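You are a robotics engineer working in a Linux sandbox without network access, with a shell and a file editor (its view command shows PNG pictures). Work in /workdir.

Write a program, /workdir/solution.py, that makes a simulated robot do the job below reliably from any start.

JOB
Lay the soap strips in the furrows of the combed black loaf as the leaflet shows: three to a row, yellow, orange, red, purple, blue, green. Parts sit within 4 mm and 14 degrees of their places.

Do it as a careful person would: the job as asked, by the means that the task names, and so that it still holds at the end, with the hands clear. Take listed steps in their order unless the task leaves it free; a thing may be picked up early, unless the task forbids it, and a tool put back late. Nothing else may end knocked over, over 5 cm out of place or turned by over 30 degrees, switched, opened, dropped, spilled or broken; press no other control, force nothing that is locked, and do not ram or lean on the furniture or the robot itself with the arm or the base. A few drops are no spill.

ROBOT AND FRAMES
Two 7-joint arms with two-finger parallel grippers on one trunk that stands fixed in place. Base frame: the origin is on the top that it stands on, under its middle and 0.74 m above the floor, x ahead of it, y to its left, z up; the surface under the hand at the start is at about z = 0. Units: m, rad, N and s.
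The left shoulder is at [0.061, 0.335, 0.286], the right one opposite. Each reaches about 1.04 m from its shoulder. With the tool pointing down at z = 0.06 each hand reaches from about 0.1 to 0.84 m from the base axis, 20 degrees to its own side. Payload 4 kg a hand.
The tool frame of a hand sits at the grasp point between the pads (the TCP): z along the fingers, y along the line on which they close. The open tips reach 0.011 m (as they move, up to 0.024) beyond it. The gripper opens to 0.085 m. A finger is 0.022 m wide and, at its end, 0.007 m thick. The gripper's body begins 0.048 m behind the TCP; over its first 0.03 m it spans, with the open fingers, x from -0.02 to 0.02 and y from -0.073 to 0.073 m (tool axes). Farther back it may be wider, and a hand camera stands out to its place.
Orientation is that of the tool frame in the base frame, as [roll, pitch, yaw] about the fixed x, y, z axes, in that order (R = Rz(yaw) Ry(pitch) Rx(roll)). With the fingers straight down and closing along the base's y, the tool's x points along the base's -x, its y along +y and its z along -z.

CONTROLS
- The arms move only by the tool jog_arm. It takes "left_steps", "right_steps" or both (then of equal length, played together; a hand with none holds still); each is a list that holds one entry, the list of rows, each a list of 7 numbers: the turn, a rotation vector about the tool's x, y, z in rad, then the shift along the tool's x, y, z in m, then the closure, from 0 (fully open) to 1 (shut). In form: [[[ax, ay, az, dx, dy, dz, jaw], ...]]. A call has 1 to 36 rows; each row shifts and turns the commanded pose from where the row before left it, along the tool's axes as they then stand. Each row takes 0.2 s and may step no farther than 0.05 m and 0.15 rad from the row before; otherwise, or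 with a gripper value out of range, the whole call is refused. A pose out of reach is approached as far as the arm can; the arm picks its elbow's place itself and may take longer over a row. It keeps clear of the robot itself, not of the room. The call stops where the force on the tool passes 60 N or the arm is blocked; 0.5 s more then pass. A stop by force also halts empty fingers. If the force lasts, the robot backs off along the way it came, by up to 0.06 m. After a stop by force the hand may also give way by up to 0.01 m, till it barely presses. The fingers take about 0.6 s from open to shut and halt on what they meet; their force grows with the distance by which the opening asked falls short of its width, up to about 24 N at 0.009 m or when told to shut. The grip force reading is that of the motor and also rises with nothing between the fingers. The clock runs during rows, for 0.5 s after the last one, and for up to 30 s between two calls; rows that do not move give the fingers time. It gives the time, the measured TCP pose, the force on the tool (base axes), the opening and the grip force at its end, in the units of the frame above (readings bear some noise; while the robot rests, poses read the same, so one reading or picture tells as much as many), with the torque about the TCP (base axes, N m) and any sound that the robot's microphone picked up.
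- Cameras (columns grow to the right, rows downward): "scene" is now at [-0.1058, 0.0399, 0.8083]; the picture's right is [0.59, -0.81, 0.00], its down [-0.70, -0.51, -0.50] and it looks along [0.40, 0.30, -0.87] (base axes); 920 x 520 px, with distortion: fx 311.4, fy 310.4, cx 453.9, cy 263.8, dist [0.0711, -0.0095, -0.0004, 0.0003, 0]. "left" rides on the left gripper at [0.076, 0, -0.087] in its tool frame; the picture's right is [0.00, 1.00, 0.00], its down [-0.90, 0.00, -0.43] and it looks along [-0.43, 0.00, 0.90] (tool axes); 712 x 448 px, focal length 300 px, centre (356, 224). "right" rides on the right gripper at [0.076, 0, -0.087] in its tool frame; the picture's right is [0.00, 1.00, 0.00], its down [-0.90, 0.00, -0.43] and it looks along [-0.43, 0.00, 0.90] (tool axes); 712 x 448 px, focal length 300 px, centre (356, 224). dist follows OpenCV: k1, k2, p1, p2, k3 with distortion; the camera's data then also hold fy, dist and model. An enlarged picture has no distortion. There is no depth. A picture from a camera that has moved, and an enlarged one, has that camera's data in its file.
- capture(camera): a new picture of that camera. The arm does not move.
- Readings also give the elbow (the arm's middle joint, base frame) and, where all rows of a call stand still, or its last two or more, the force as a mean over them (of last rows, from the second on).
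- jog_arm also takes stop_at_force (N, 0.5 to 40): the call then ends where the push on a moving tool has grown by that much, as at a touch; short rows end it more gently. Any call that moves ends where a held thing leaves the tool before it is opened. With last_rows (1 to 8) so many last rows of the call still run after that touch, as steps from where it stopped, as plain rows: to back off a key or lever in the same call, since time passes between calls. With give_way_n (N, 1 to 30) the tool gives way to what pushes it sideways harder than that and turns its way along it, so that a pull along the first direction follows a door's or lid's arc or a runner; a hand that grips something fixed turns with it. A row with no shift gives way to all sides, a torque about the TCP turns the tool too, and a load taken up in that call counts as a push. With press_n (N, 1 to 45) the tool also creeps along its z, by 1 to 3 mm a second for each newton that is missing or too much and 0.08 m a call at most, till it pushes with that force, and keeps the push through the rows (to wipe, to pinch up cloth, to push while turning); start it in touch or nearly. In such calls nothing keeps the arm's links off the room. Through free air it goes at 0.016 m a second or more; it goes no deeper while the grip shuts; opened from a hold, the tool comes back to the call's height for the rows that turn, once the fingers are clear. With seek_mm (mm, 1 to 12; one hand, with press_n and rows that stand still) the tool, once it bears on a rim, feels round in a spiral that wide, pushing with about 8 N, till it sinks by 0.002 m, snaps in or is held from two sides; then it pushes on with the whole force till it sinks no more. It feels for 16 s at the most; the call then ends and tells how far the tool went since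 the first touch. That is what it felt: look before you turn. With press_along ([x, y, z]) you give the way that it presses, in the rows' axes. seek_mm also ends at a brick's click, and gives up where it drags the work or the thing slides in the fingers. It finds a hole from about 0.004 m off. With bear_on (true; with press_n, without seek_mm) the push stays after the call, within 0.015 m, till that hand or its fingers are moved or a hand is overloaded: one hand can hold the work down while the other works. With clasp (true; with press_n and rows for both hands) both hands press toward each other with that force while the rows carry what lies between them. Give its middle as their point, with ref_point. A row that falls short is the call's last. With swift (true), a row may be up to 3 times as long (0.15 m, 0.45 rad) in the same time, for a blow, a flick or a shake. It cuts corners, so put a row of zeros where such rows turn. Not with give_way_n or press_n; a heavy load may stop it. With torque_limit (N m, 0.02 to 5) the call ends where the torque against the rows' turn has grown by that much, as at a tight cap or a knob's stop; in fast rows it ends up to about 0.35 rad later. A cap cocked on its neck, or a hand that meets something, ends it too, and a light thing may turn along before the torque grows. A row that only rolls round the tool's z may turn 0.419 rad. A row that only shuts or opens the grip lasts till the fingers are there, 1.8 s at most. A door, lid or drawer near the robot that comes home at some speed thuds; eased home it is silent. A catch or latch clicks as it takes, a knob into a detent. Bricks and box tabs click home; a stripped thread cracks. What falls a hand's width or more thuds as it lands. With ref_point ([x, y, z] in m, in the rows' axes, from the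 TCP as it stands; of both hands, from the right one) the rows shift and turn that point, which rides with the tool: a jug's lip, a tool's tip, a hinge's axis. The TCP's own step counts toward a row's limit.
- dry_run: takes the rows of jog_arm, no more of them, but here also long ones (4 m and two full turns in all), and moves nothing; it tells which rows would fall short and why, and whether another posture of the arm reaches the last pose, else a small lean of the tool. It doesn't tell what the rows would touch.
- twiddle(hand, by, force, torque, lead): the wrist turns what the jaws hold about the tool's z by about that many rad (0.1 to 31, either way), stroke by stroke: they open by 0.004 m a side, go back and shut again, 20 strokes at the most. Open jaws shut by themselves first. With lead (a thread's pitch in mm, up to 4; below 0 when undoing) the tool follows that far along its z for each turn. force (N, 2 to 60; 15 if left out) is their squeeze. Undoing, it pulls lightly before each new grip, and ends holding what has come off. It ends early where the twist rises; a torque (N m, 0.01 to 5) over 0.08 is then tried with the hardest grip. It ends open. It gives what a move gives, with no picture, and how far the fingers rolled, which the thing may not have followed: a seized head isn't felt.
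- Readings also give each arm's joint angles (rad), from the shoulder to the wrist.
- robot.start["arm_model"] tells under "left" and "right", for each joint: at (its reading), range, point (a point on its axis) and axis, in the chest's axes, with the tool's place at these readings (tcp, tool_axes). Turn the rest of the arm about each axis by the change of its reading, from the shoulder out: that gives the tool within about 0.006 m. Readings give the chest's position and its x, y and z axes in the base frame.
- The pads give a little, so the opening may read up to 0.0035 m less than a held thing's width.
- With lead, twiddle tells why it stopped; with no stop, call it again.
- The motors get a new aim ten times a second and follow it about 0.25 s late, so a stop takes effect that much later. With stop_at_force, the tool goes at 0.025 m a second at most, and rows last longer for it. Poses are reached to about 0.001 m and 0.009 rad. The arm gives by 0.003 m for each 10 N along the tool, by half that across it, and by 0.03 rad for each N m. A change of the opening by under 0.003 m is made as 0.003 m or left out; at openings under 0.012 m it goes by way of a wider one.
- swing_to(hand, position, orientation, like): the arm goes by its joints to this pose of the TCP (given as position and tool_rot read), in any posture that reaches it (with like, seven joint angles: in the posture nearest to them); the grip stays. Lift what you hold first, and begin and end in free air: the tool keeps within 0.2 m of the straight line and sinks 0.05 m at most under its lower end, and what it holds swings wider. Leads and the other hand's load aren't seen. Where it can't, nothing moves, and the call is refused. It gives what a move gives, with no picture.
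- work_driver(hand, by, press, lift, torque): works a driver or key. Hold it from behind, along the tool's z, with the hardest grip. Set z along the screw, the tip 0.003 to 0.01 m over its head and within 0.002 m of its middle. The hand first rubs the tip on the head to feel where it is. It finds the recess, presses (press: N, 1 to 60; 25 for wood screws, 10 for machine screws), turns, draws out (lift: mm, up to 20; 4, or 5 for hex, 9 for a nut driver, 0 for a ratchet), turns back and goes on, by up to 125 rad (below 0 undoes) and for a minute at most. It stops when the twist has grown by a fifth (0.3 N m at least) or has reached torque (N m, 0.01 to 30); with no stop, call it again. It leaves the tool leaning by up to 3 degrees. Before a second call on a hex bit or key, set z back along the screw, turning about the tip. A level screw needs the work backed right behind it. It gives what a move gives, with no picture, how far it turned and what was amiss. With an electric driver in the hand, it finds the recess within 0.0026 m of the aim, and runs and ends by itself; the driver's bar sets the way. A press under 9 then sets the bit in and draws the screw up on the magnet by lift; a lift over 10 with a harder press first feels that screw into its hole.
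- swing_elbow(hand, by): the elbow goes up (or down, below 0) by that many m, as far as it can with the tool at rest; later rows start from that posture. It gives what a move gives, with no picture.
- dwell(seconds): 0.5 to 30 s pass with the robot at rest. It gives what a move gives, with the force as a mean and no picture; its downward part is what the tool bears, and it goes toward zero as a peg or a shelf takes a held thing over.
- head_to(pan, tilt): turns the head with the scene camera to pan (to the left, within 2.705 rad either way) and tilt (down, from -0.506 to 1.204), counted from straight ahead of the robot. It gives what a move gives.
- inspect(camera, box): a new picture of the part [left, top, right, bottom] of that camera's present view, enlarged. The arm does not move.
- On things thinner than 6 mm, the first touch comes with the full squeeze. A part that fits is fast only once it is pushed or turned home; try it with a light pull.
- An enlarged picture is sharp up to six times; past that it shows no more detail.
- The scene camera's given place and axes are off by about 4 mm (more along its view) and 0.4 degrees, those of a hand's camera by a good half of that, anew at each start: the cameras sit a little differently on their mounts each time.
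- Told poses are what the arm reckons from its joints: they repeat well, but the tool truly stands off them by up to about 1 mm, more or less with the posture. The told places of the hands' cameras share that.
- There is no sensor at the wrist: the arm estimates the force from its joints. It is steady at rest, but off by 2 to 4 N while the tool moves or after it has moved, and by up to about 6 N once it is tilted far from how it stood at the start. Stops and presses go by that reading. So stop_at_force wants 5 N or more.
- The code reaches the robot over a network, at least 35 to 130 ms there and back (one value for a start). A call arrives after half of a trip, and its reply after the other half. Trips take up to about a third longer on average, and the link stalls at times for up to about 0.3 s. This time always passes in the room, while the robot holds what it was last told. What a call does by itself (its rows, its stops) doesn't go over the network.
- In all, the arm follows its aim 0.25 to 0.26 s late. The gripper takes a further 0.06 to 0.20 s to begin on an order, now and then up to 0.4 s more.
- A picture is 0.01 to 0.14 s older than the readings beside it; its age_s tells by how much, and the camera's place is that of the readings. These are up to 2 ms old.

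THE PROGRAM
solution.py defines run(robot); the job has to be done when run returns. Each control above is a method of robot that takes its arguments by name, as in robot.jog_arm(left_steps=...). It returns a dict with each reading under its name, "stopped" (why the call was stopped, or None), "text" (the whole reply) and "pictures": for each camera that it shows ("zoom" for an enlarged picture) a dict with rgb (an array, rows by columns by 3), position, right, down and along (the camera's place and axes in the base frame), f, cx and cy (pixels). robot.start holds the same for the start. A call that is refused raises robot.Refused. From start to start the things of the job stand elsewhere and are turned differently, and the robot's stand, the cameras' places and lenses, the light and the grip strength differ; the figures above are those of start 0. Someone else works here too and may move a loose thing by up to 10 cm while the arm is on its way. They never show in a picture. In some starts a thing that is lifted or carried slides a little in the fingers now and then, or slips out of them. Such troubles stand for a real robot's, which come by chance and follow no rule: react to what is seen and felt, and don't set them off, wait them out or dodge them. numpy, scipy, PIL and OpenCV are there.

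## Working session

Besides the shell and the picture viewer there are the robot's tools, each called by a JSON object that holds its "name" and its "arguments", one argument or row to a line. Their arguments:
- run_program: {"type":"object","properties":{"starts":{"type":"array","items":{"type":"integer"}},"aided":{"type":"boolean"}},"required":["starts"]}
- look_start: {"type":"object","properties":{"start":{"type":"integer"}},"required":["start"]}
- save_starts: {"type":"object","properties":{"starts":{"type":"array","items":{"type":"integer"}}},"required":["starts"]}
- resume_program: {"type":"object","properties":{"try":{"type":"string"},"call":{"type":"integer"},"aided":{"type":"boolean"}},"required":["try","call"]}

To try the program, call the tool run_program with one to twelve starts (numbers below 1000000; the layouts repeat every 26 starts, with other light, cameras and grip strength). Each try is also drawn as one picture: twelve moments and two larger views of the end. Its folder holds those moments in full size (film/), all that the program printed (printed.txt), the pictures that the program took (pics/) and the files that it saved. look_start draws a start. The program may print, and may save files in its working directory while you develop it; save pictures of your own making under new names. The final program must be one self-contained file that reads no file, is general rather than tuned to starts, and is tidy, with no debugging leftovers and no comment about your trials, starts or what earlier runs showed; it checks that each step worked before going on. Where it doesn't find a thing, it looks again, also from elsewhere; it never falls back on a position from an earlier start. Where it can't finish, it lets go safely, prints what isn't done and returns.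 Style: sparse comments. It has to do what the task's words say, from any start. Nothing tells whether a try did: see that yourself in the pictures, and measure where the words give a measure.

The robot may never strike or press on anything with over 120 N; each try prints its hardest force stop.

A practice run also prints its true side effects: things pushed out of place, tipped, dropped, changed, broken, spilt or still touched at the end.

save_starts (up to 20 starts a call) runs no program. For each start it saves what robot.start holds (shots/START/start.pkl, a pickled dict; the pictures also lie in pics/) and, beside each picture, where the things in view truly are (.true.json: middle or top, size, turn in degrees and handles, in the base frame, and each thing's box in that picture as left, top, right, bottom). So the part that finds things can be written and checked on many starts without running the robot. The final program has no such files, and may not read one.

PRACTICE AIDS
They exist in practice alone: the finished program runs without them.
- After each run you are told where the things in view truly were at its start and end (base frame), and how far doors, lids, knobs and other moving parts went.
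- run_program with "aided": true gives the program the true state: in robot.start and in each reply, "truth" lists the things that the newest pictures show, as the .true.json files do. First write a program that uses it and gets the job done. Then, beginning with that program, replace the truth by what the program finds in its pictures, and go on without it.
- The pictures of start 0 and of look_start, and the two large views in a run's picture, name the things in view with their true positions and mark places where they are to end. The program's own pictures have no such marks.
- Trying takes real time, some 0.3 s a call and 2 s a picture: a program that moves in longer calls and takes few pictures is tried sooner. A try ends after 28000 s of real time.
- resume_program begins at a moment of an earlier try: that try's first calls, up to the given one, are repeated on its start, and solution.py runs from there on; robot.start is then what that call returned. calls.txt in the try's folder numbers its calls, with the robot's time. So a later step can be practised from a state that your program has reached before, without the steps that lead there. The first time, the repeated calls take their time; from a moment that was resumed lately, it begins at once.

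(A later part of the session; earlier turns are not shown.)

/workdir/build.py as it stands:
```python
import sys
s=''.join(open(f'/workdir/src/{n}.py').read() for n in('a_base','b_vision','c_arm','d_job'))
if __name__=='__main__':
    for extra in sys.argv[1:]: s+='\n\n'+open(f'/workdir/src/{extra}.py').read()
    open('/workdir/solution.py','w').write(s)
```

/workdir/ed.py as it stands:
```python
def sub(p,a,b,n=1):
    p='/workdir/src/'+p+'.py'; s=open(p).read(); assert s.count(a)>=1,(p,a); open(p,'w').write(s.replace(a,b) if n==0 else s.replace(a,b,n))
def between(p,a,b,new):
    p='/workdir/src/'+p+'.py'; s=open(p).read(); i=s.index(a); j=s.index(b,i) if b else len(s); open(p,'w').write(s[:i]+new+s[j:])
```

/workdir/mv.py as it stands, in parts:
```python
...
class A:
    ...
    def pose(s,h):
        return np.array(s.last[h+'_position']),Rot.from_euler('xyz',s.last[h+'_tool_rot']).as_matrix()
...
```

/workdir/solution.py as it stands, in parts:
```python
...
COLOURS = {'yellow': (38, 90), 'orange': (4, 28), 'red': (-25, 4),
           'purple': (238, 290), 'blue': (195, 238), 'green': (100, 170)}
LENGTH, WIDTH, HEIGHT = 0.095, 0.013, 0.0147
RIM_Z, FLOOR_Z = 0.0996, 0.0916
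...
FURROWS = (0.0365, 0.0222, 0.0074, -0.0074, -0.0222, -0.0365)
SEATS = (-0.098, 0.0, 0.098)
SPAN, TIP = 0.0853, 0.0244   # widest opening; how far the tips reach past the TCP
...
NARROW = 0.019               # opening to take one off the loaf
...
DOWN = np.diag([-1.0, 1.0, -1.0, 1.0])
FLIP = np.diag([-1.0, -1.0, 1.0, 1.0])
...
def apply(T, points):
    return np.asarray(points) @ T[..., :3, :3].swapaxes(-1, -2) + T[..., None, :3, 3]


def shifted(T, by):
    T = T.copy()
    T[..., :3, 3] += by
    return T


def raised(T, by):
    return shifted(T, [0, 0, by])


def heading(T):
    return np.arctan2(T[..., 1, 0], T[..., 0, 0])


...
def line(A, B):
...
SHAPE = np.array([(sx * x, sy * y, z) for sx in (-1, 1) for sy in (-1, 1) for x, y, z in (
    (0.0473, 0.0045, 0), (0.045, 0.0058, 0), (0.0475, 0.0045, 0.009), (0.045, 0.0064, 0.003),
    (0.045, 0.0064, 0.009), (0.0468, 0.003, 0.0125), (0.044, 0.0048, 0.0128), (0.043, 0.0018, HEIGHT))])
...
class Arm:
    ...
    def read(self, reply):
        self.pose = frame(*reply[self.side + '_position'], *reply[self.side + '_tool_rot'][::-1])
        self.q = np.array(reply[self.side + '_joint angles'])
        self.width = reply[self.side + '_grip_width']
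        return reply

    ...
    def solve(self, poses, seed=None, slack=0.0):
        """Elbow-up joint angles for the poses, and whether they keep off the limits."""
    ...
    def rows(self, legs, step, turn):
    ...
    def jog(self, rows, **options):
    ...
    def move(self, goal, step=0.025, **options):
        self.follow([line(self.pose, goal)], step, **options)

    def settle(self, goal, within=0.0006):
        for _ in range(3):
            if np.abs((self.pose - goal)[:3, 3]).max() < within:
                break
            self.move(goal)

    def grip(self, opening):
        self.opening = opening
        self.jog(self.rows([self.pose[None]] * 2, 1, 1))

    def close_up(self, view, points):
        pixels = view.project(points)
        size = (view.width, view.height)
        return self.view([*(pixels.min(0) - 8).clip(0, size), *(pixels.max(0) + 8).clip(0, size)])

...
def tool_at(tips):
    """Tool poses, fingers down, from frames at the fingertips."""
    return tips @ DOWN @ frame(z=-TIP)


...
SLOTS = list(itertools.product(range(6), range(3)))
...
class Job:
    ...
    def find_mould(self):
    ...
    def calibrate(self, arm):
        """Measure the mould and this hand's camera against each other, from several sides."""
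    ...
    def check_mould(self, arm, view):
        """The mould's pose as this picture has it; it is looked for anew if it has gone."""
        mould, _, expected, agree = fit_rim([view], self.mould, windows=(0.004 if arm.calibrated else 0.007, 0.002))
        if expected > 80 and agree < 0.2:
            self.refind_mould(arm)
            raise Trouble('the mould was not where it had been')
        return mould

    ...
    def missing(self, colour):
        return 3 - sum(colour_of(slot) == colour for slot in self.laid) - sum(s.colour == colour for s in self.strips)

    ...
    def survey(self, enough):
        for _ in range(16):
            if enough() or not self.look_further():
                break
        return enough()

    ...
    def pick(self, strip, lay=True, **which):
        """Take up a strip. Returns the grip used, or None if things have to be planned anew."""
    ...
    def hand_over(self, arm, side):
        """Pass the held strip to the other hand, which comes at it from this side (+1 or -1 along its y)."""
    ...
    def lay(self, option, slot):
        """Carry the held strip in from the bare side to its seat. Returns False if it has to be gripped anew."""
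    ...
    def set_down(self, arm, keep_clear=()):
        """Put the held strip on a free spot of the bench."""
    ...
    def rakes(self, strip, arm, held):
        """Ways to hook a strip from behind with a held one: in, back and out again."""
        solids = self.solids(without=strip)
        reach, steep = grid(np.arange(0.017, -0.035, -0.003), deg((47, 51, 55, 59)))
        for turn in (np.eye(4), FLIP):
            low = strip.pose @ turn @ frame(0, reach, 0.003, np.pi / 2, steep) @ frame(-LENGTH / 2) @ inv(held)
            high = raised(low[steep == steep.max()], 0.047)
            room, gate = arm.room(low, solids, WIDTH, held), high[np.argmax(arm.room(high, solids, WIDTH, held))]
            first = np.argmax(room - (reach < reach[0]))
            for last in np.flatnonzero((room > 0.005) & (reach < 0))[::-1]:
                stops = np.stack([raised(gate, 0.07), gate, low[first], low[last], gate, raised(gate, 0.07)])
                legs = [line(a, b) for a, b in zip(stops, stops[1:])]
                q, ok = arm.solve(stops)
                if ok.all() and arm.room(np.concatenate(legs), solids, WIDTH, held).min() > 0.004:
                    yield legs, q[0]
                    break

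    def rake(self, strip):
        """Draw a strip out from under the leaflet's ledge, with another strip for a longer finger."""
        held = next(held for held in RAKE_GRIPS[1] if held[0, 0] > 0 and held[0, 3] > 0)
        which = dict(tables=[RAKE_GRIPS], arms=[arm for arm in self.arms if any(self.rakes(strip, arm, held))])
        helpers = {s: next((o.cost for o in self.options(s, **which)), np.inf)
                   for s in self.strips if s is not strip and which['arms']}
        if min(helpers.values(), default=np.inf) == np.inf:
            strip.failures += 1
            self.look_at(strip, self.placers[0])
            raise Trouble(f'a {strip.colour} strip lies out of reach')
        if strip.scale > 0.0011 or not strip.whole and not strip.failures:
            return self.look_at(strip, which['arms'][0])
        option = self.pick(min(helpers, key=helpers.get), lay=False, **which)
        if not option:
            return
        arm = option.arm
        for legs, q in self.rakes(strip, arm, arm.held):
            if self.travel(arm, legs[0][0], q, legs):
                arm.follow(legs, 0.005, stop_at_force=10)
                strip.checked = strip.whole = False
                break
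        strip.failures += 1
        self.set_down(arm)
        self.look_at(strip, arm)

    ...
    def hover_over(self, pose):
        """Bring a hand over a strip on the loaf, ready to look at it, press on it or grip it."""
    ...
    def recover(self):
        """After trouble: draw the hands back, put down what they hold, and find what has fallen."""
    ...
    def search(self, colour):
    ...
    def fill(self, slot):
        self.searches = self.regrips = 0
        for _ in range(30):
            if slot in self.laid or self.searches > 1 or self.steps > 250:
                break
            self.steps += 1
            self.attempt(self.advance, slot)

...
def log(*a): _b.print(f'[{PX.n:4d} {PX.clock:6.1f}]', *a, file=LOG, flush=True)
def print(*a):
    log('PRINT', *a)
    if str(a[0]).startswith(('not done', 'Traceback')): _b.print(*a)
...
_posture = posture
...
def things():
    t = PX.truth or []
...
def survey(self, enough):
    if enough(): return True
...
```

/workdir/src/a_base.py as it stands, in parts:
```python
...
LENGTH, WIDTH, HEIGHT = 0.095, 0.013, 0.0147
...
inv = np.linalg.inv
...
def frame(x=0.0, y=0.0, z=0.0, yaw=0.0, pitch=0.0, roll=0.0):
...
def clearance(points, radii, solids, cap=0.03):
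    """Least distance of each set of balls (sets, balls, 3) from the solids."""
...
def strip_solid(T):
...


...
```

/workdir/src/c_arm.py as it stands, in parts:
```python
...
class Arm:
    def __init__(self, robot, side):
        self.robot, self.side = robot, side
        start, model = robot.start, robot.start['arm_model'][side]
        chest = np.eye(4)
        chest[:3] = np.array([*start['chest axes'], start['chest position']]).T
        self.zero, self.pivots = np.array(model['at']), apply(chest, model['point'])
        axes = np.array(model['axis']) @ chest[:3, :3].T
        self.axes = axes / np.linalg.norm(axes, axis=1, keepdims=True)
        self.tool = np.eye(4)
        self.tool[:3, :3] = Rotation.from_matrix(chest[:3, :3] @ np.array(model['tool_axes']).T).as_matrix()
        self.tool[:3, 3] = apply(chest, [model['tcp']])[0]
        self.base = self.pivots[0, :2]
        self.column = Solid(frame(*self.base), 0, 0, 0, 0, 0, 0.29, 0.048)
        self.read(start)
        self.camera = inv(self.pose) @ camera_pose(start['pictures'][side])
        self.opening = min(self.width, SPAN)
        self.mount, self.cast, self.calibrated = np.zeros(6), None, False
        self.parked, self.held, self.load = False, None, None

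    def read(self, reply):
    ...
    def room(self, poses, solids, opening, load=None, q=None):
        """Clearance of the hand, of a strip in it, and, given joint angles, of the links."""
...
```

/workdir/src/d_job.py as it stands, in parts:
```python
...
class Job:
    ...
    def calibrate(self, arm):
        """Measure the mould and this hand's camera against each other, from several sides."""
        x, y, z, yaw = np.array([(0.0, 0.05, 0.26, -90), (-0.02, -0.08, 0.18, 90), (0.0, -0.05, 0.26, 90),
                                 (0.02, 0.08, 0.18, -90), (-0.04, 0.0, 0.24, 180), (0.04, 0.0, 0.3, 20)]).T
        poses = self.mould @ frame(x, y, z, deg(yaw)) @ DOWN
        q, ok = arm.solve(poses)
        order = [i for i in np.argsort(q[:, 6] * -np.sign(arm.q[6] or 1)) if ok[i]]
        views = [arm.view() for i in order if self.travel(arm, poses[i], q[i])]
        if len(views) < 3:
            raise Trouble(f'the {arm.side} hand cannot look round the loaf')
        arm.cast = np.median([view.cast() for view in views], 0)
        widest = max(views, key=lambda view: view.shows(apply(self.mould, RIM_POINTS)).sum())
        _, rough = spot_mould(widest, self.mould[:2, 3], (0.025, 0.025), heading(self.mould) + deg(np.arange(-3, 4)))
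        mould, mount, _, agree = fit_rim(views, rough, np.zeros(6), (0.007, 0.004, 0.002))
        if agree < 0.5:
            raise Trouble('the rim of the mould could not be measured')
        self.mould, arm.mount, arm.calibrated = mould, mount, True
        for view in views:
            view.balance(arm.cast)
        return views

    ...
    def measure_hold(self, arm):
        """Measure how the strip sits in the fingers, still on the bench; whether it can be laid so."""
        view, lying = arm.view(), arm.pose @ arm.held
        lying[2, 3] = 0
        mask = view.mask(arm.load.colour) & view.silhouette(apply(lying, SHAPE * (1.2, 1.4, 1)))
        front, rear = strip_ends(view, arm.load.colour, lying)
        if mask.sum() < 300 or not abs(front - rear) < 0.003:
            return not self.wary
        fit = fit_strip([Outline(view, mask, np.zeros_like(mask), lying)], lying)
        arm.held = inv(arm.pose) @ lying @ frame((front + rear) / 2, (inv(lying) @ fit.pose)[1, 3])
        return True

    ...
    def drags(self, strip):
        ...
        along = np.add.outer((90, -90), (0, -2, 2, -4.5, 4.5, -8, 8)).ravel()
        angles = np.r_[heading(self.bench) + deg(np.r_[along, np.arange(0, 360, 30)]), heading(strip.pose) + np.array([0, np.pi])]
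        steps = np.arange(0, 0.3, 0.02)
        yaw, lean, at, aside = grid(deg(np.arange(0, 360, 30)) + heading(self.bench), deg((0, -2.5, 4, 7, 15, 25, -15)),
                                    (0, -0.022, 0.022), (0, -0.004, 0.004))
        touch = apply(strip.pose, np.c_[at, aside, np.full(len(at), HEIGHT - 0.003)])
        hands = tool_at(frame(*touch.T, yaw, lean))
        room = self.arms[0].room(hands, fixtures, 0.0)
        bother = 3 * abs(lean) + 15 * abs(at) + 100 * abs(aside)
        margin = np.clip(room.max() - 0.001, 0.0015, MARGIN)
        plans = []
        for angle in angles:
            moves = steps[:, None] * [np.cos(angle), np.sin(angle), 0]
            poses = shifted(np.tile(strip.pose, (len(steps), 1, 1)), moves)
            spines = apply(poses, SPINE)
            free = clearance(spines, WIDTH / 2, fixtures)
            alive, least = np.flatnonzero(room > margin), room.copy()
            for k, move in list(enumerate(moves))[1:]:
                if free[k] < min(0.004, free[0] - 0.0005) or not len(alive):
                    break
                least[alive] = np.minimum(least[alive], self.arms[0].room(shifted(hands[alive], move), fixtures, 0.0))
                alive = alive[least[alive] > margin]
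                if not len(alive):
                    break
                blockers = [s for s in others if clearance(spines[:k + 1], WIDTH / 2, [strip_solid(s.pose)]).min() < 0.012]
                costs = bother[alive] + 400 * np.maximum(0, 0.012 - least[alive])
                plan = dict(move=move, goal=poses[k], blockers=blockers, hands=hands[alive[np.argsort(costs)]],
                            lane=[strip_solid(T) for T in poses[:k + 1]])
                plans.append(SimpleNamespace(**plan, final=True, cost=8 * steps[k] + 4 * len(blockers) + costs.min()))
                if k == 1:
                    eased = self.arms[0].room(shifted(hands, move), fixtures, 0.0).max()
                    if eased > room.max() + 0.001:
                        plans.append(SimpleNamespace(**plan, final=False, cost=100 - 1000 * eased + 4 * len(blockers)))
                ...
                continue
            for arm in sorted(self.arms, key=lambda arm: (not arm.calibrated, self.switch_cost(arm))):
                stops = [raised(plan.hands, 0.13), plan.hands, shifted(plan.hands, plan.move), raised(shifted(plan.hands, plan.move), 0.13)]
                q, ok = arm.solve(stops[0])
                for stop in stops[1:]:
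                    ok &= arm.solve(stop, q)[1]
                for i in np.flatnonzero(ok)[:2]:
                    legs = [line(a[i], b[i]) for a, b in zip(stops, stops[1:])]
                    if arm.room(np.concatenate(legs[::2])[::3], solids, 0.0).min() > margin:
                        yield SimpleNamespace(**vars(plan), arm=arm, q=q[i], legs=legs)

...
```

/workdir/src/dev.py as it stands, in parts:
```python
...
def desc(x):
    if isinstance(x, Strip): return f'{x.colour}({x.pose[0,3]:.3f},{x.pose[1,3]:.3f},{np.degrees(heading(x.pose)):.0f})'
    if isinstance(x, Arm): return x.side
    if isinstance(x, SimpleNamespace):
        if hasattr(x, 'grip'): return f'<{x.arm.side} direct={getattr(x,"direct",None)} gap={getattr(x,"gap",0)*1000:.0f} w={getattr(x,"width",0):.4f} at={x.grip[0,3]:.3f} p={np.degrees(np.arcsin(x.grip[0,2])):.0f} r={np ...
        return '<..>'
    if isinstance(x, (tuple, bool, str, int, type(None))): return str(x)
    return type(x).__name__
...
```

```bash
cd /workdir
cat > t.py <<'E'
from ed import *
sub('dev',"    if isinstance(x, Strip): return f'","    if isinstance(x, Strip): return x.colour if x.pose is None else f'")
sub('c_arm',"self.parked, self.held, self.load = False, None, None","self.parked, self.held, self.load = False, None, None\n        self.asides = []   # where the camera has seen held strips, across the fingers")
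sub('d_job',"""        arm.held = inv(arm.pose) @ lying @ frame((front + rear) / 2, (inv(lying) @ fit.pose)[1, 3])
""","""        arm.asides.append((inv(lying) @ fit.pose)[1, 3])
        arm.held = inv(arm.pose) @ lying @ frame((front + rear) / 2, np.median(arm.asides))
""")
sub('d_job',"self.mould, arm.mount, arm.calibrated = mould, mount, True","self.mould, arm.mount, arm.calibrated, arm.asides = mould, mount, True, []")
sub('d_job',"""        bother = 3 * abs(lean) + 15 * abs(at) + 100 * abs(aside)
""","""        elbowing = np.maximum(0, 0.004 - self.arms[0].room(hands, [strip_solid(s.pose) for s in others], 0.0))
        bother = 3 * abs(lean) + 15 * abs(at) + 100 * abs(aside) + 600 * elbowing
""")
sub('d_job',"""            alive, least = np.flatnonzero(room > margin), room.copy()
""","""            gaps = {s: clearance(spines, 0, [strip_solid(s.pose)]) - WIDTH / 2 for s in others}
            alive, least = np.flatnonzero(room > margin), room.copy()
""")
sub('d_job',"""[s for s in others if clearance(spines[:k + 1], WIDTH / 2, [strip_solid(s.pose)]).min() < 0.012]""",
"""[s for s in others if gaps[s][:k + 1].min() < min(0.012, gaps[s][0] - 0.001)]""")
sub('d_job',"if arm.room(np.concatenate(legs[::2])[::3], solids, 0.0).min() > margin:","if arm.room(np.concatenate(legs[::2])[::3], fixtures, 0.0).min() > margin:")
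E
python t.py; cat tp.py; cat t2.py; cat src/x_hand.py
```

```text
# offline planner check on true layouts
import pickle,time,truth,build,sys
exec(build.s)
def setup(s):
    S=pickle.load(open(f'shots/{s}/start.pkl','rb')); job=Job(SimpleNamespace(start=S))
    job.mould=job.bench=frame(*truth.mould(s))
    corners=np.stack([job.seat(slot) for slot in itertools.product((0,5),(0,2))])
    for arm in job.arms:
        ok=[arm.solve(tool_at(raised(corners@turn,z)))[1] for turn in(np.eye(4),FLIP) for z in(.01,.1)]
        if np.all(np.reshape(ok,(2,2,4)).all(1).any(0)): job.placers.append(arm)
    job.arms[0].calibrated=True
    for c,x,y,a in truth.strips(s):
        t=Strip(c, False); t.pose=frame(x,y,0,deg(a)); job.strips.append(t)
    return job
if __name__=='__main__':
  for s in map(int,sys.argv[1:]):
    job=setup(s); t0=time.time(); out=[]
    for t in job.strips:
        o=next(job.options(t),None); rel=np.round((inv(job.mould)@t.pose)[:2,3],3)
        if o is None:
            t1=time.time(); p=next(job.drags(t),None)
            out.append(f'\n   STUCK {t.colour} {rel} {np.degrees(heading(t.pose)):.0f} '+(f'drag {p.arm.side} {np.round(p.move[:2],3)} blockers {len(p.blockers)} cost {p.cost:.1f} {time.time()-t1:.1f}s' if p else 'NONE')+'\n  ')
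        else: out.append(o.arm.side[0]+('' if o.direct else '*')+(f'({o.gap*1000:.0f})' if o.gap<.009 else '')+('' if abs(o.grip[0,2])<.01 else f'p{np.degrees(np.arcsin(o.grip[0,2])):.0f}'))
    print(s,len(job.placers),f'{time.time()-t0:.1f}s',*out)
# coverage: random lone strips near fixtures
from tp import *
rng=np.random.default_rng(int(sys.argv[1])); s=int(sys.argv[1])
job=setup(s); job.strips=[]; job.laid={(0,0)}
held = next(held for held in RAKE_GRIPS[1] if held[0, 0] > 0 and held[0, 3] > 0)
F=job.fixtures(); n=0; res={}
while n<70:
    u,v,a=rng.uniform(-.13,.15),rng.uniform(-.26,.26),rng.choice([rng.uniform(0,180),rng.normal(90,8)])
    P=job.mould@frame(u,v,0,deg(a))
    if clearance(apply(P,SPINE)[None],WIDTH/2,F)[0]<0: continue
    t=Strip('green',False); t.pose=P; job.strips=[t]
    if any(job.options(t)): continue
    n+=1; t0=time.time(); p=next(job.drags(t),None)
    k='drag' if p else 'rake' if any(any(job.rakes(t,a,held)) for a in job.arms) else 'NONE'
    res[k]=res.get(k,0)+1
    if k=='NONE' or time.time()-t0>15: print(k,round(u,3),round(v,3),round(a),round(time.time()-t0),flush=True)
print(s,res)
CAP = 700
def zoom_on(arm, points):
    v = View(dict(rgb=np.zeros((448, 712, 3)), f=299.6, cx=356, cy=224, **dict(zip(('right', 'down', 'along', 'position'), (arm.pose @ arm.camera)[:3].T))), arm.pose, arm.mount)
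    px = v.project(points); lo, hi = px.min(0) - 8, px.max(0) + 8
    return arm.view([max(lo[0], 0), max(lo[1], 0), min(hi[0], 712), min(hi[1], 448)])
def state(colour, pose):
    T = [t for t in things() if t['name'].startswith(colour) and np.linalg.norm(t['centre'][:2] - pose[:2, 3]) < .02]
    return T[0]['tilt'] if T else None
_mh = Job.measure_hold
def mh(self, arm, colour):
    r = _mh(self, arm, colour); P = arm.pose @ arm.held
    VIEWS[-1].update(kind='plain', strip=P, colour=colour, state=state(colour, P))
    zoom_on(arm, apply(P, SHAPE)); VIEWS[-1].update(kind='grip', strip=P, colour=colour, state=state(colour, P))
    log('STATE', colour, state(colour, P), 'w', arm.width, r)
    return r
Job.measure_hold = mh
_ap = Job.approach
def ap(self, arm, strip):
    r = _ap(self, arm, strip)
    if r: zoom_on(arm, apply(strip.pose, SHAPE)); VIEWS[-1].update(kind='hover', strip=strip.pose, colour=strip.colour, state=state(strip.colour, strip.pose))
    return r
Job.approach = ap
def work(self):
    self.find_mould()
    self.survey(lambda: all(self.missing(colour) <= 0 for colour in COLOURS))
    rng = np.random.default_rng(int(abs(self.placers[0].mount[0]) * 1e7))
    for colour in rng.permutation(list(COLOURS)[:5]):
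        strip = min((s for s in self.strips if s.colour == colour), key=lambda s: next((o.cost for o in self.options(s)), 99))
        for turn in range(7):
            try:
                before = list(self.strips); option = self.pick(strip)
                if not option:
                    if strip not in self.strips: break
                    continue
                arm = option.arm
                if option.direct:
                    tilt = VIEWS[-1]['state']; side = rng.choice([-1, 1]); VIEWS[-1].update(turn=side)
                    if tilt is not None and tilt < 20 and turn > 2: self.set_down(arm); break
                    arm = self.hand_over(arm, side)
                self.set_down(arm)
            except Trouble as t:
                print(t); self.recover()
            new = [s for s in self.strips if s.colour == colour and (s not in before or s is strip)]
            if not new: break
            strip = new[0]; log('  now', desc(strip), state(colour, strip.pose))
    for slot in itertools.product(range(6), range(3)): self.laid[slot] = 1
Job.work = work
```

```bash
cd /workdir && cat > t.py <<'E'
from ed import *
sub('d_job',"""        for turn in (np.eye(4), FLIP):
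            low = strip.pose @ turn @ frame(0, reach, 0.003, np.pi / 2, steep) @ frame(-LENGTH / 2) @ inv(held)
            high = raised(low[steep == steep.max()], 0.047)
            room, gate = arm.room(low, solids, WIDTH, held), high[np.argmax(arm.room(high, solids, WIDTH, held))]
            first = np.argmax(room - (reach < reach[0]))
            for last in np.flatnonzero((room > 0.005) & (reach < 0))[::-1]:
                stops = np.stack([raised(gate, 0.07), gate, low[first], low[last], gate, raised(gate, 0.07)])
                legs = [line(a, b) for a, b in zip(stops, stops[1:])]
                q, ok = arm.solve(stops)
                if ok.all() and arm.room(np.concatenate(legs), solids, WIDTH, held).min() > 0.004:
                    yield legs, q[0]
                    break
""","""        lying = strip.pose if strip.pose[:3, 1] @ self.bench[:3, 0] > 0 else strip.pose @ FLIP
        low = lying @ frame(0, reach, 0.003, np.pi / 2, steep) @ frame(-LENGTH / 2) @ inv(held)
        high = raised(low[steep == steep.max()], 0.047)
        room, gate = arm.room(low, solids, WIDTH, held), high[np.argmax(arm.room(high, solids, WIDTH, held))]
        first = np.argmax(room - (reach < reach[0]))
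        for last in np.flatnonzero((room > 0.005) & (reach < 0) & ((inv(self.bench) @ lying)[0, 3] > 0.1))[::-1]:
            stops = np.stack([raised(gate, 0.07), gate, low[first], low[last], gate, raised(gate, 0.07)])
            legs = [line(a, b) for a, b in zip(stops, stops[1:])]
            q, ok = arm.solve(stops)
            if ok.all() and arm.room(np.concatenate(legs), solids, WIDTH, held).min() > 0.004:
                yield legs, q[0]
""")
sub('d_job',"        for legs, q in self.rakes(strip, arm, arm.held):","        for legs, q in itertools.islice(self.rakes(strip, arm, arm.held), 4):")
E
python t.py
cat > src/x_turn.py <<'E'
CAP = 620
import zlib
def zoomed(job, arm, slot, tag):
    seat = job.seat(slot); seat = seat if seat[:3, 0] @ arm.pose[:3, 0] > 0 else seat @ FLIP
    view = arm.view(); M = job.check_mould(arm, view)
    z = arm.close_up(view, apply(seat, SHAPE * (1, 2.5, 1)))
    T = [t for t in things() if np.linalg.norm(t['centre'][:2] - seat[:2, 3]) < .04]
    me = [t for t in T if t['name'].startswith(colour_of(slot))]
    if not me: return None, None
    me = me[0]; lat = (inv(M) @ np.r_[me['centre'], 1])[0] - FURROWS[slot[0]]
    VIEWS[-1].update(kind='seat', slot=slot, colour=colour_of(slot), seat=seat, M=M, state=me['tilt'], lat=lat, tag=tag)
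    p = _posture(z, colour_of(slot), shifted(seat, lat * M[:3, 0]))
    log('ZOOM', tag, slot, 'lat', round(lat * 1000, 1), 'z', me['centre'][2], 'yaw', me['yaw'], 'tilt', me['tilt'], 'up', p.upright, 'side', p.on_side, 'top', int(np.sign(p.top @ M[:3, 0])),
        'others', [(t['name'][:3], round(((inv(M) @ np.r_[t['centre'], 1])[0] - FURROWS[slot[0]]) * 1000, 1), t['tilt']) for t in T if t is not me])
    return SimpleNamespace(lat=lat, tilt=me['tilt'], top=np.sign(p.top @ M[:3, 0]), z=me['centre'][2]), M
def work(self):
    global colour_of
    rng = np.random.default_rng(zlib.crc32(np.asarray(self.robot.start['pictures']['scene']['rgb']).tobytes()))
    first = int(rng.choice([0, 4, 2])); names = list(COLOURS); k = int(rng.integers(0, 4))
    colour_of = lambda slot: names[(slot[0] - first + k) % 6]
    log('ROWS', first, names[k])
    self.find_mould()
    self.survey(lambda: all(self.missing(colour) <= 0 for colour in names[k:k + 2]))
    for j in range(3): self.fill((first, j))
    for j in (0, 2): self.fill((first + 1, j))
    slot, turned = (first + 1, 1), False
    for _ in range(10):
        try:
            self.search(colour_of(slot))
            strip = next(s for s in self.strips if s.colour == colour_of(slot))
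            option = self.pick(strip)
            if not option: continue
            if option.width > .0138 and option.level and option.arm in self.placers:
                if not option.arm.calibrated: self.set_down(option.arm); self.calibrate(option.arm); continue
                option.arm.held = option.arm.held @ frame(0, np.median(option.arm.asides or [0]))
                sw = Job.seat_well; Job.seat_well = lambda *a: True; self.regrips = 9
                ok = self.lay(option, slot); Job.seat_well = sw
                if ok: self.laid.add(slot); break
                self.set_down(option.arm)
            elif option.level and option.width < .0138: self.set_down(self.hand_over(option.arm, rng.choice([-1, 1])))
            else: self.set_down(option.arm)
        except Trouble as t:
            print(t); self.recover()
    for j in (1, 0, 2, 1, 0, 2):
        slot = (first + 1, j); last = 0
        for trial in range(5):
            try:
                arm = self.hover_over(self.seat(slot) if self.seat(slot)[:3, 0] @ self.placers[0].pose[:3, 0] > 0 else self.seat(slot)) if trial == 0 else arm
                s, M = zoomed(self, arm, slot, 'now')
                if s is None or abs(s.lat) > .022: break
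                way = rng.choice([-1, 1]) if s.tilt < 15 or s.tilt > 165 else -s.top if 55 < s.tilt < 135 else -last or 1
                if abs(s.lat) > .006: way = 1
                last = way
                begin = s.lat + (rng.choice([-.0075, -.006]) if way > 0 else rng.choice([0, .001]))
                travel = rng.choice([.008, .011, .014]) if way < 0 else rng.choice([.008, .010])
                press = rng.choice([0, 0, 6, 10]); depth = rng.choice([.0015, .003])
                top = 2 * (s.z - FLOOR_Z) if s.tilt < 15 else WIDTH + max(0, s.z - FLOOR_Z - .007) if 80 < s.tilt < 100 else s.z - FLOOR_Z + .007
                top = HEIGHT if s.tilt < 15 and abs(s.lat) < .003 else top
                log('  STROKE way', way, 'begin', round(begin * 1000, 1), 'travel', travel, 'press', press, 'depth', depth, 'top', round(top, 4))
                hover = arm.pose
                c = self.seat(slot, M)[:3, 3] + begin * M[:3, 0]
                touch = tool_at(frame(*c[:2], FLOOR_Z + top - depth, heading(arm.pose @ DOWN)))
                arm.grip(0.0); arm.move(raised(touch, .008)); arm.settle(raised(touch, .008)); arm.move(touch, .003)
                f0 = self.robot.dwell(seconds=.5)[arm.side + '_ft_force']
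                end = shifted(touch, way * travel * M[:3, 0])
                if press: arm.jog(arm.rows([line(touch, end)], .0015, .1), press_n=float(press))
                else: arm.jog(arm.rows([line(touch, end)], .0015, .1), stop_at_force=35)
                r = self.robot.dwell(seconds=.5); arm.read(r)
                log('   force', f0, r[arm.side + '_ft_force'], 'end', ((inv(M) @ arm.pose)[:3, 3] - (FURROWS[slot[0]], SEATS[j], FLOOR_Z + TIP)) * 1000)
                arm.move(raised(arm.pose, .02), .01); arm.opening = NARROW; arm.move(hover); arm.settle(hover, .002)
            except Trouble as t:
                print(t); arm.move(raised(arm.pose, .05))
                break
        else: zoomed(self, arm, slot, 'end')
    self.laid = set(SLOTS)
Job.work = work
E
python build.py dev x_turn && python -c "import ast;ast.parse(open('solution.py').read())"
```

```text
(no output)
```

{"name": "run_program", "arguments": {
  "starts": [0,3,4,7,9,10,12,15],
  "aided": true
}}

```text
start 0: the program ran to its end; ended at 621 s after 470 calls; force stops 0; side effects: none; picture: runs/027_start0/film.png
truly, at the start (base frame, m): yellow soap strip middle [0.269, 0.417, 0.007], turned -41.0 degrees; yellow soap strip middle [0.281, 0.745, 0.007], turned 127.0 degrees; yellow soap strip middle [0.118, 0.621, 0.007], turned -65.0 degrees; orange soap strip middle [0.391, 0.706, 0.007], turned -23.0 degrees; orange soap strip middle [0.244, 0.329, 0.007], turned 19.0 degrees; orange soap strip middle [0.153, 0.162, 0.007], turned 151.0 degrees; red soap strip middle [0.239, 0.245, 0.007], turned 19.0 degrees; red soap strip middle [0.23, 0.536, 0.007], turned 4.0 degrees; red soap strip middle [0.49, 0.424, 0.007], turned -67.0 degrees; purple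 soap strip middle [0.054, 0.66, 0.007], turned -81.0 degrees; purple soap strip middle [0.443, 0.789, 0.007], turned -1.0 degrees; blue soap strip middle [0.265, 0.581, 0.007], turned 0.0 degrees; blue soap strip middle [0.166, 0.263, 0.007], turned -85.0 degrees; blue soap strip middle [0.38, 0.231, 0.007], turned 105.0 degrees; green soap strip middle [0.281, 0.148, 0.007], turned 7.0 degrees; green soap strip middle [0.263, 0.648, 0.007], turned -10.0 degrees
truly, at the end (base frame, m): yellow soap strip middle [0.269, 0.417, 0.007], turned -41.0 degrees; yellow soap strip middle [0.118, 0.621, 0.007], turned -65.0 degrees; orange soap strip middle [0.367, 0.577, 0.099], turned -90.0 degrees; orange soap strip middle [0.366, 0.482, 0.099], turned 90.0 degrees; orange soap strip middle [0.367, 0.382, 0.099], turned 90.0 degrees; red soap strip middle [0.351, 0.58, 0.099], turned 90.0 degrees; red soap strip middle [0.352, 0.382, 0.099], turned -90.0 degrees; red soap strip middle [0.352, 0.481, 0.099], turned -90.0 degrees; purple soap strip middle [0.054, 0.66, 0.007], turned -81.0 degrees; purple soap strip middle [0.124, 0.494, 0.007], turned 114.0 degrees; blue soap strip middle [0.265, 0.581, 0.007], turned 0.0 degrees; blue soap strip middle [0.166, 0.263, 0.007], turned -85.0 degrees; blue soap strip middle [0.38, 0.231, 0.007], turned 105.0 degrees; green soap strip middle [0.281, 0.148, 0.007], turned 7.0 degrees; green soap strip middle [0.221, 0.494, 0.007], turned -4.0 degrees; wire cradle middle [0.389, 0.484, 0.057], turned -90.0 degrees
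not done: CAP

start 3: the program ran to its end; ended at 621 s after 507 calls; force stops 1, the hardest at 60 N; side effects: rb orange0 is still touched; picture: runs/027_start3/film.png
truly, at the start (base frame, m): yellow soap strip middle [0.256, 0.248, 0.007], turned 1.0 degrees; yellow soap strip middle [0.396, 0.542, 0.007], turned -160.0 degrees; orange soap strip middle [0.256, 0.432, 0.007], turned -11.0 degrees; orange soap strip middle [0.136, 0.159, 0.007], turned 117.0 degrees; orange soap strip middle [0.338, 0.002, 0.007], turned -170.0 degrees; red soap strip middle [0.138, 0.039, 0.007], turned -162.0 degrees; red soap strip middle [0.26, 0.371, 0.007], turned -21.0 degrees; red soap strip middle [0.259, 0.116, 0.007], turned 18.0 degrees; purple soap strip middle [0.507, 0.398, 0.007], turned -90.0 degrees; purple soap strip middle [0.235, 0.193, 0.007], turned -15.0 degrees; blue soap strip middle [0.137, 0.303, 0.007], turned -104.0 degrees; blue soap strip middle [0.18, -0.054, 0.007], turned 113.0 degrees; blue soap strip middle [0.474, -0.011, 0.007], turned 91.0 degrees; green soap strip middle [0.326, 0.06, 0.007], turned 163.0 degrees; green soap strip middle [0.276, 0.51, 0.007], turned 18.0 degrees; green soap strip middle [0.247, 0.303, 0.007], turned 0.0 degrees
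truly, at the end (base frame, m): yellow soap strip middle [0.397, 0.377, 0.099], turned -90.0 degrees; yellow soap strip middle [0.397, 0.28, 0.099], turned -90.0 degrees; yellow soap strip middle [0.397, 0.182, 0.099], turned 90.0 degrees; orange soap strip middle [0.368, 0.381, 0.099], turned -90.0 degrees; orange soap strip middle [0.382, 0.281, 0.099], turned 90.0 degrees; orange soap strip middle [0.382, 0.181, 0.099], turned -90.0 degrees; red soap strip middle [0.138, 0.039, 0.007], turned -162.0 degrees; red soap strip middle [0.26, 0.371, 0.007], turned -21.0 degrees; red soap strip middle [0.259, 0.116, 0.007], turned 18.0 degrees; purple soap strip middle [0.118, 0.428, 0.007], turned 87.0 degrees; purple soap strip middle [0.507, 0.398, 0.007], turned -90.0 degrees; purple soap strip middle [0.235, 0.193, 0.007], turned -15.0 degrees; blue soap strip middle [0.137, 0.303, 0.007], turned -104.0 degrees; blue soap strip middle [0.18, -0.054, 0.007], turned 113.0 degrees; blue soap strip middle [0.548, -0.075, 0.007], turned 91.0 degrees; green soap strip middle [0.326, 0.06, 0.007], turned 163.0 degrees
not done: CAP

start 4: the program ran to its end; ended at 620 s after 528 calls; force stops 1, the hardest at 60 N; side effects: rb purple2 is still touched; picture: runs/027_start4/film.png
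truly, at the start (base frame, m): yellow soap strip middle [0.298, 0.005, 0.007], turned -113.0 degrees; yellow soap strip middle [0.202, 0.559, 0.007], turned -3.0 degrees; yellow soap strip middle [0.123, 0.6, 0.007], turned -170.0 degrees; orange soap strip middle [0.174, 0.437, 0.007], turned -14.0 degrees; orange soap strip middle [0.262, 0.145, 0.007], turned -4.0 degrees; orange soap strip middle [0.151, 0.268, 0.007], turned -84.0 degrees; red soap strip middle [0.374, -0.012, 0.007], turned 73.0 degrees; red soap strip middle [0.23, 0.352, 0.007], turned 8.0 degrees; red soap strip middle [0.231, 0.202, 0.007], turned 168.0 degrees; purple soap strip middle [0.326, 0.549, 0.007], turned -150.0 degrees; purple soap strip middle [0.257, 0.255, 0.007], turned -166.0 degrees; blue soap strip middle [0.235, 0.392, 0.007], turned 1.0 degrees; blue soap strip middle [0.216, 0.091, 0.007], turned -19.0 degrees; blue soap strip middle [0.466, 0.035, 0.007], turned 70.0 degrees; green soap strip middle [0.174, -0.005, 0.007], turned 74.0 degrees; green soap strip middle [0.249, 0.477, 0.007], turned 1.0 degrees
truly, at the end (base frame, m): yellow soap strip middle [0.298, 0.005, 0.007], turned -113.0 degrees; yellow soap strip middle [0.202, 0.559, 0.007], turned -3.0 degrees; yellow soap strip middle [0.123, 0.6, 0.007], turned -170.0 degrees; orange soap strip middle [0.174, 0.437, 0.007], turned -14.0 degrees; orange soap strip middle [0.262, 0.145, 0.007], turned -4.0 degrees; orange soap strip middle [0.151, 0.268, 0.007], turned -84.0 degrees; red soap strip middle [0.397, 0.183, 0.099], turned 90.0 degrees; red soap strip middle [0.397, 0.377, 0.099], turned -90.0 degrees; red soap strip middle [0.397, 0.28, 0.099], turned -90.0 degrees; purple soap strip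 middle [0.382, 0.282, 0.099], turned 90.0 degrees; purple soap strip middle [0.382, 0.183, 0.099], turned 90.0 degrees; purple soap strip middle [0.383, 0.378, 0.1], turned -90.0 degrees; blue soap strip middle [0.235, 0.392, 0.007], turned 1.0 degrees; blue soap strip middle [0.216, 0.091, 0.007], turned -19.0 degrees; blue soap strip middle [0.466, 0.035, 0.007], turned 70.0 degrees; green soap strip middle [0.174, -0.005, 0.007], turned 74.0 degrees
not done: CAP

start 7: the program ran to its end; ended at 620 s after 518 calls; force stops 3, the hardest at 60 N; side effects: none; picture: runs/027_start7/film.png
truly, at the start (base frame, m): yellow soap strip middle [0.26, 0.553, 0.007], turned -170.0 degrees; yellow soap strip middle [0.273, 0.769, 0.007], turned 3.0 degrees; yellow soap strip middle [0.407, 0.7, 0.007], turned -3.0 degrees; orange soap strip middle [0.249, 0.599, 0.007], turned 3.0 degrees; orange soap strip middle [0.254, 0.33, 0.007], turned 0.0 degrees; orange soap strip middle [0.382, 0.27, 0.007], turned 4.0 degrees; red soap strip middle [0.212, 0.128, 0.007], turned -57.0 degrees; red soap strip middle [0.079, 0.696, 0.007], turned -83.0 degrees; red soap strip middle [0.219, 0.366, 0.007], turned -1.0 degrees; purple soap strip middle [0.29, 0.718, 0.007], turned 4.0 degrees; purple soap strip middle [0.453, 0.755, 0.007], turned 0.0 degrees; purple soap strip middle [0.106, 0.499, 0.007], turned -54.0 degrees; blue soap strip middle [0.141, 0.594, 0.007], turned -137.0 degrees; blue soap strip middle [0.195, 0.236, 0.007], turned -111.0 degrees; blue soap strip middle [0.476, 0.209, 0.007], turned -143.0 degrees; green soap strip middle [0.315, 0.217, 0.007], turned 10.0 degrees
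truly, at the end (base frame, m): yellow soap strip middle [0.26, 0.553, 0.007], turned -170.0 degrees; yellow soap strip middle [0.407, 0.7, 0.007], turned -3.0 degrees; orange soap strip middle [0.249, 0.599, 0.007], turned 3.0 degrees; orange soap strip middle [0.254, 0.33, 0.007], turned 0.0 degrees; orange soap strip middle [0.382, 0.27, 0.007], turned 4.0 degrees; red soap strip middle [0.397, 0.482, 0.099], turned -90.0 degrees; red soap strip middle [0.396, 0.383, 0.099], turned -90.0 degrees; red soap strip middle [0.397, 0.579, 0.099], turned -90.0 degrees; purple soap strip middle [0.382, 0.382, 0.099], turned 90.0 degrees; purple soap strip middle [0.379, 0.58, 0.099], turned -90.0 degrees; purple soap strip middle [0.381, 0.481, 0.099], turned 90.0 degrees; blue soap strip middle [0.141, 0.594, 0.007], turned -137.0 degrees; blue soap strip middle [0.195, 0.236, 0.007], turned -111.0 degrees; blue soap strip middle [0.476, 0.209, 0.007], turned -143.0 degrees; green soap strip middle [0.315, 0.217, 0.007], turned 10.0 degrees; green soap strip middle [0.256, 0.652, 0.007], turned 11.0 degrees
not done: CAP

start 9: the program ran to its end; ended at 592 s after 492 calls; force stops 0; side effects: none; picture: runs/027_start9/film.png
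truly, at the start (base frame, m): yellow soap strip middle [0.256, 0.458, 0.007], turned -5.0 degrees; yellow soap strip middle [0.216, 0.682, 0.007], turned 1.0 degrees; yellow soap strip middle [0.45, 0.712, 0.007], turned 12.0 degrees; orange soap strip middle [0.09, 0.574, 0.007], turned -161.0 degrees; orange soap strip middle [0.516, 0.215, 0.007], turned -16.0 degrees; orange soap strip middle [0.494, 0.474, 0.007], turned 100.0 degrees; red soap strip middle [0.388, 0.247, 0.007], turned 166.0 degrees; red soap strip middle [0.125, 0.419, 0.007], turned 76.0 degrees; red soap strip middle [0.168, 0.372, 0.007], turned 89.0 degrees; purple soap strip middle [0.205, 0.633, 0.007], turned -163.0 degrees; purple soap strip middle [0.313, 0.731, 0.007], turned 7.0 degrees; purple soap strip middle [0.249, 0.416, 0.007], turned 1.0 degrees; blue soap strip middle [0.242, 0.576, 0.007], turned 12.0 degrees; blue soap strip middle [0.244, 0.352, 0.007], turned 138.0 degrees; blue soap strip middle [0.324, 0.171, 0.007], turned -124.0 degrees; green soap strip middle [0.179, 0.201, 0.007], turned -151.0 degrees
truly, at the end (base frame, m): yellow soap strip middle [0.256, 0.458, 0.007], turned -5.0 degrees; yellow soap strip middle [0.216, 0.682, 0.007], turned 1.0 degrees; yellow soap strip middle [0.45, 0.712, 0.007], turned 12.0 degrees; orange soap strip middle [0.09, 0.574, 0.007], turned -161.0 degrees; orange soap strip middle [0.516, 0.215, 0.007], turned -16.0 degrees; orange soap strip middle [0.494, 0.474, 0.007], turned 100.0 degrees; red soap strip middle [0.388, 0.247, 0.007], turned 166.0 degrees; red soap strip middle [0.125, 0.419, 0.007], turned 76.0 degrees; red soap strip middle [0.168, 0.372, 0.007], turned 89.0 degrees; purple soap strip middle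 [0.397, 0.382, 0.099], turned 90.0 degrees; purple soap strip middle [0.397, 0.482, 0.099], turned -90.0 degrees; purple soap strip middle [0.398, 0.58, 0.099], turned 90.0 degrees; blue soap strip middle [0.379, 0.581, 0.1], turned -90.0 degrees; blue soap strip middle [0.381, 0.482, 0.099], turned 90.0 degrees; blue soap strip middle [0.382, 0.384, 0.099], turned -90.0 degrees; green soap strip middle [0.179, 0.201, 0.007], turned -151.0 degrees

start 10: the program ran to its end; ended at 596 s after 507 calls; force stops 2, the hardest at 60 N; side effects: none; picture: runs/027_start10/film.png
truly, at the start (base frame, m): yellow soap strip middle [0.261, 0.446, 0.007], turned 37.0 degrees; yellow soap strip middle [0.168, 0.628, 0.007], turned 97.0 degrees; yellow soap strip middle [0.506, 0.722, 0.007], turned -169.0 degrees; orange soap strip middle [0.118, 0.478, 0.007], turned -98.0 degrees; orange soap strip middle [0.206, 0.319, 0.007], turned 29.0 degrees; orange soap strip middle [0.179, 0.126, 0.007], turned 41.0 degrees; red soap strip middle [0.376, 0.163, 0.007], turned -10.0 degrees; red soap strip middle [0.37, 0.709, 0.007], turned -6.0 degrees; red soap strip middle [0.198, 0.251, 0.007], turned -18.0 degrees; purple soap strip middle [0.088, 0.726, 0.007], turned 132.0 degrees; purple soap strip middle [0.391, 0.754, 0.007], turned 10.0 degrees; purple soap strip middle [0.171, 0.388, 0.007], turned 2.0 degrees; blue soap strip middle [0.256, 0.565, 0.007], turned -1.0 degrees; blue soap strip middle [0.315, 0.257, 0.007], turned -177.0 degrees; blue soap strip middle [0.164, 0.19, 0.007], turned 2.0 degrees; green soap strip middle [0.527, 0.153, 0.007], turned 156.0 degrees
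truly, at the end (base frame, m): yellow soap strip middle [0.397, 0.579, 0.099], turned 90.0 degrees; yellow soap strip middle [0.397, 0.383, 0.099], turned 90.0 degrees; yellow soap strip middle [0.397, 0.482, 0.099], turned 90.0 degrees; orange soap strip middle [0.382, 0.579, 0.099], turned -90.0 degrees; orange soap strip middle [0.382, 0.482, 0.099], turned -90.0 degrees; orange soap strip middle [0.38, 0.385, 0.099], turned -90.0 degrees; red soap strip middle [0.376, 0.163, 0.007], turned -10.0 degrees; red soap strip middle [0.37, 0.709, 0.007], turned -6.0 degrees; red soap strip middle [0.198, 0.251, 0.007], turned -18.0 degrees; purple soap strip middle [0.088, 0.726, 0.007], turned 132.0 degrees; purple soap strip middle [0.171, 0.388, 0.007], turned 2.0 degrees; blue soap strip middle [0.256, 0.565, 0.007], turned -1.0 degrees; blue soap strip middle [0.315, 0.257, 0.007], turned -177.0 degrees; blue soap strip middle [0.164, 0.19, 0.007], turned 2.0 degrees; green soap strip middle [0.527, 0.153, 0.007], turned 156.0 degrees; green soap strip middle [0.249, 0.707, 0.007], turned 36.0 degrees

start 12: the program ran to its end; ended at 621 s after 487 calls; force stops 0; side effects: none; picture: runs/027_start12/film.png
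truly, at the start (base frame, m): yellow soap strip middle [0.166, 0.307, 0.007], turned 101.0 degrees; yellow soap strip middle [0.1, 0.529, 0.007], turned -170.0 degrees; yellow soap strip middle [0.379, 0.517, 0.007], turned 3.0 degrees; orange soap strip middle [0.034, 0.114, 0.007], turned 76.0 degrees; orange soap strip middle [0.454, 0.045, 0.007], turned -13.0 degrees; red soap strip middle [0.107, 0.035, 0.007], turned 44.0 degrees; red soap strip middle [0.185, 0.187, 0.007], turned -9.0 degrees; purple soap strip middle [0.255, 0.578, 0.007], turned 6.0 degrees; purple soap strip middle [0.367, 0.565, 0.007], turned -168.0 degrees; purple soap strip middle [0.263, 0.249, 0.007], turned 33.0 degrees; blue soap strip middle [0.261, 0.425, 0.007], turned -3.0 degrees; blue soap strip middle [0.273, 0.116, 0.007], turned 97.0 degrees; blue soap strip middle [0.359, -0.028, 0.007], turned -35.0 degrees; green soap strip middle [0.213, 0.061, 0.007], turned 125.0 degrees; green soap strip middle [0.256, 0.493, 0.007], turned 6.0 degrees; green soap strip middle [0.255, 0.358, 0.007], turned 4.0 degrees
truly, at the end (base frame, m): yellow soap strip middle [0.166, 0.307, 0.007], turned 101.0 degrees; yellow soap strip middle [0.1, 0.529, 0.007], turned -170.0 degrees; yellow soap strip middle [0.379, 0.517, 0.007], turned 3.0 degrees; orange soap strip middle [0.034, 0.114, 0.007], turned 76.0 degrees; orange soap strip middle [0.454, 0.045, 0.007], turned -13.0 degrees; red soap strip middle [0.107, 0.035, 0.007], turned 44.0 degrees; red soap strip middle [0.136, 0.414, 0.007], turned 179.0 degrees; red soap strip middle [0.185, 0.187, 0.007], turned -9.0 degrees; purple soap strip middle [0.426, 0.281, 0.099], turned -90.0 degrees; purple soap strip middle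 [0.426, 0.183, 0.099], turned 90.0 degrees; purple soap strip middle [0.426, 0.378, 0.099], turned 90.0 degrees; blue soap strip middle [0.412, 0.282, 0.099], turned -90.0 degrees; blue soap strip middle [0.412, 0.381, 0.099], turned -90.0 degrees; blue soap strip middle [0.412, 0.181, 0.099], turned -90.0 degrees; green soap strip middle [0.213, 0.061, 0.007], turned 125.0 degrees; green soap strip middle [0.419, 0.582, 0.007], turned 0.0 degrees
not done: CAP

start 15: the program ran to its end; ended at 621 s after 478 calls; force stops 0; side effects: rb orange1 is still touched; picture: runs/027_start15/film.png
truly, at the start (base frame, m): yellow soap strip middle [0.248, 0.211, 0.007], turned 0.0 degrees; yellow soap strip middle [0.455, 0.41, 0.007], turned -166.0 degrees; orange soap strip middle [0.247, 0.325, 0.007], turned -9.0 degrees; orange soap strip middle [0.101, 0.224, 0.007], turned 80.0 degrees; orange soap strip middle [0.388, -0.048, 0.007], turned 10.0 degrees; red soap strip middle [0.268, -0.065, 0.007], turned -156.0 degrees; red soap strip middle [0.233, 0.249, 0.007], turned 174.0 degrees; red soap strip middle [0.468, -0.151, 0.007], turned -165.0 degrees; purple soap strip middle [0.22, 0.462, 0.007], turned -81.0 degrees; purple soap strip middle [0.402, 0.47, 0.007], turned -176.0 degrees; purple soap strip middle [0.179, 0.143, 0.007], turned 38.0 degrees; blue soap strip middle [0.249, 0.29, 0.007], turned 0.0 degrees; blue soap strip middle [0.203, 0.016, 0.007], turned 32.0 degrees; blue soap strip middle [0.504, -0.065, 0.007], turned 5.0 degrees; green soap strip middle [0.206, -0.174, 0.007], turned -128.0 degrees; green soap strip middle [0.305, 0.425, 0.007], turned 7.0 degrees
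truly, at the end (base frame, m): yellow soap strip middle [0.397, 0.278, 0.099], turned 90.0 degrees; yellow soap strip middle [0.397, 0.181, 0.099], turned -90.0 degrees; yellow soap strip middle [0.397, 0.081, 0.099], turned 90.0 degrees; orange soap strip middle [0.381, 0.18, 0.099], turned 90.0 degrees; orange soap strip middle [0.382, 0.08, 0.099], turned 90.0 degrees; orange soap strip middle [0.379, 0.278, 0.1], turned 90.0 degrees; red soap strip middle [0.268, -0.065, 0.007], turned -156.0 degrees; red soap strip middle [0.233, 0.249, 0.007], turned 174.0 degrees; red soap strip middle [0.468, -0.151, 0.007], turned -165.0 degrees; purple soap strip middle [0.22, 0.462, 0.007], turned -81.0 degrees; purple soap strip middle [0.402, 0.47, 0.007], turned -176.0 degrees; purple soap strip middle [0.179, 0.143, 0.007], turned 38.0 degrees; blue soap strip middle [0.249, 0.29, 0.007], turned 0.0 degrees; blue soap strip middle [0.203, 0.016, 0.007], turned 32.0 degrees; blue soap strip middle [0.504, -0.065, 0.007], turned 5.0 degrees; green soap strip middle [0.206, -0.174, 0.007], turned -128.0 degrees
not done: CAP
```

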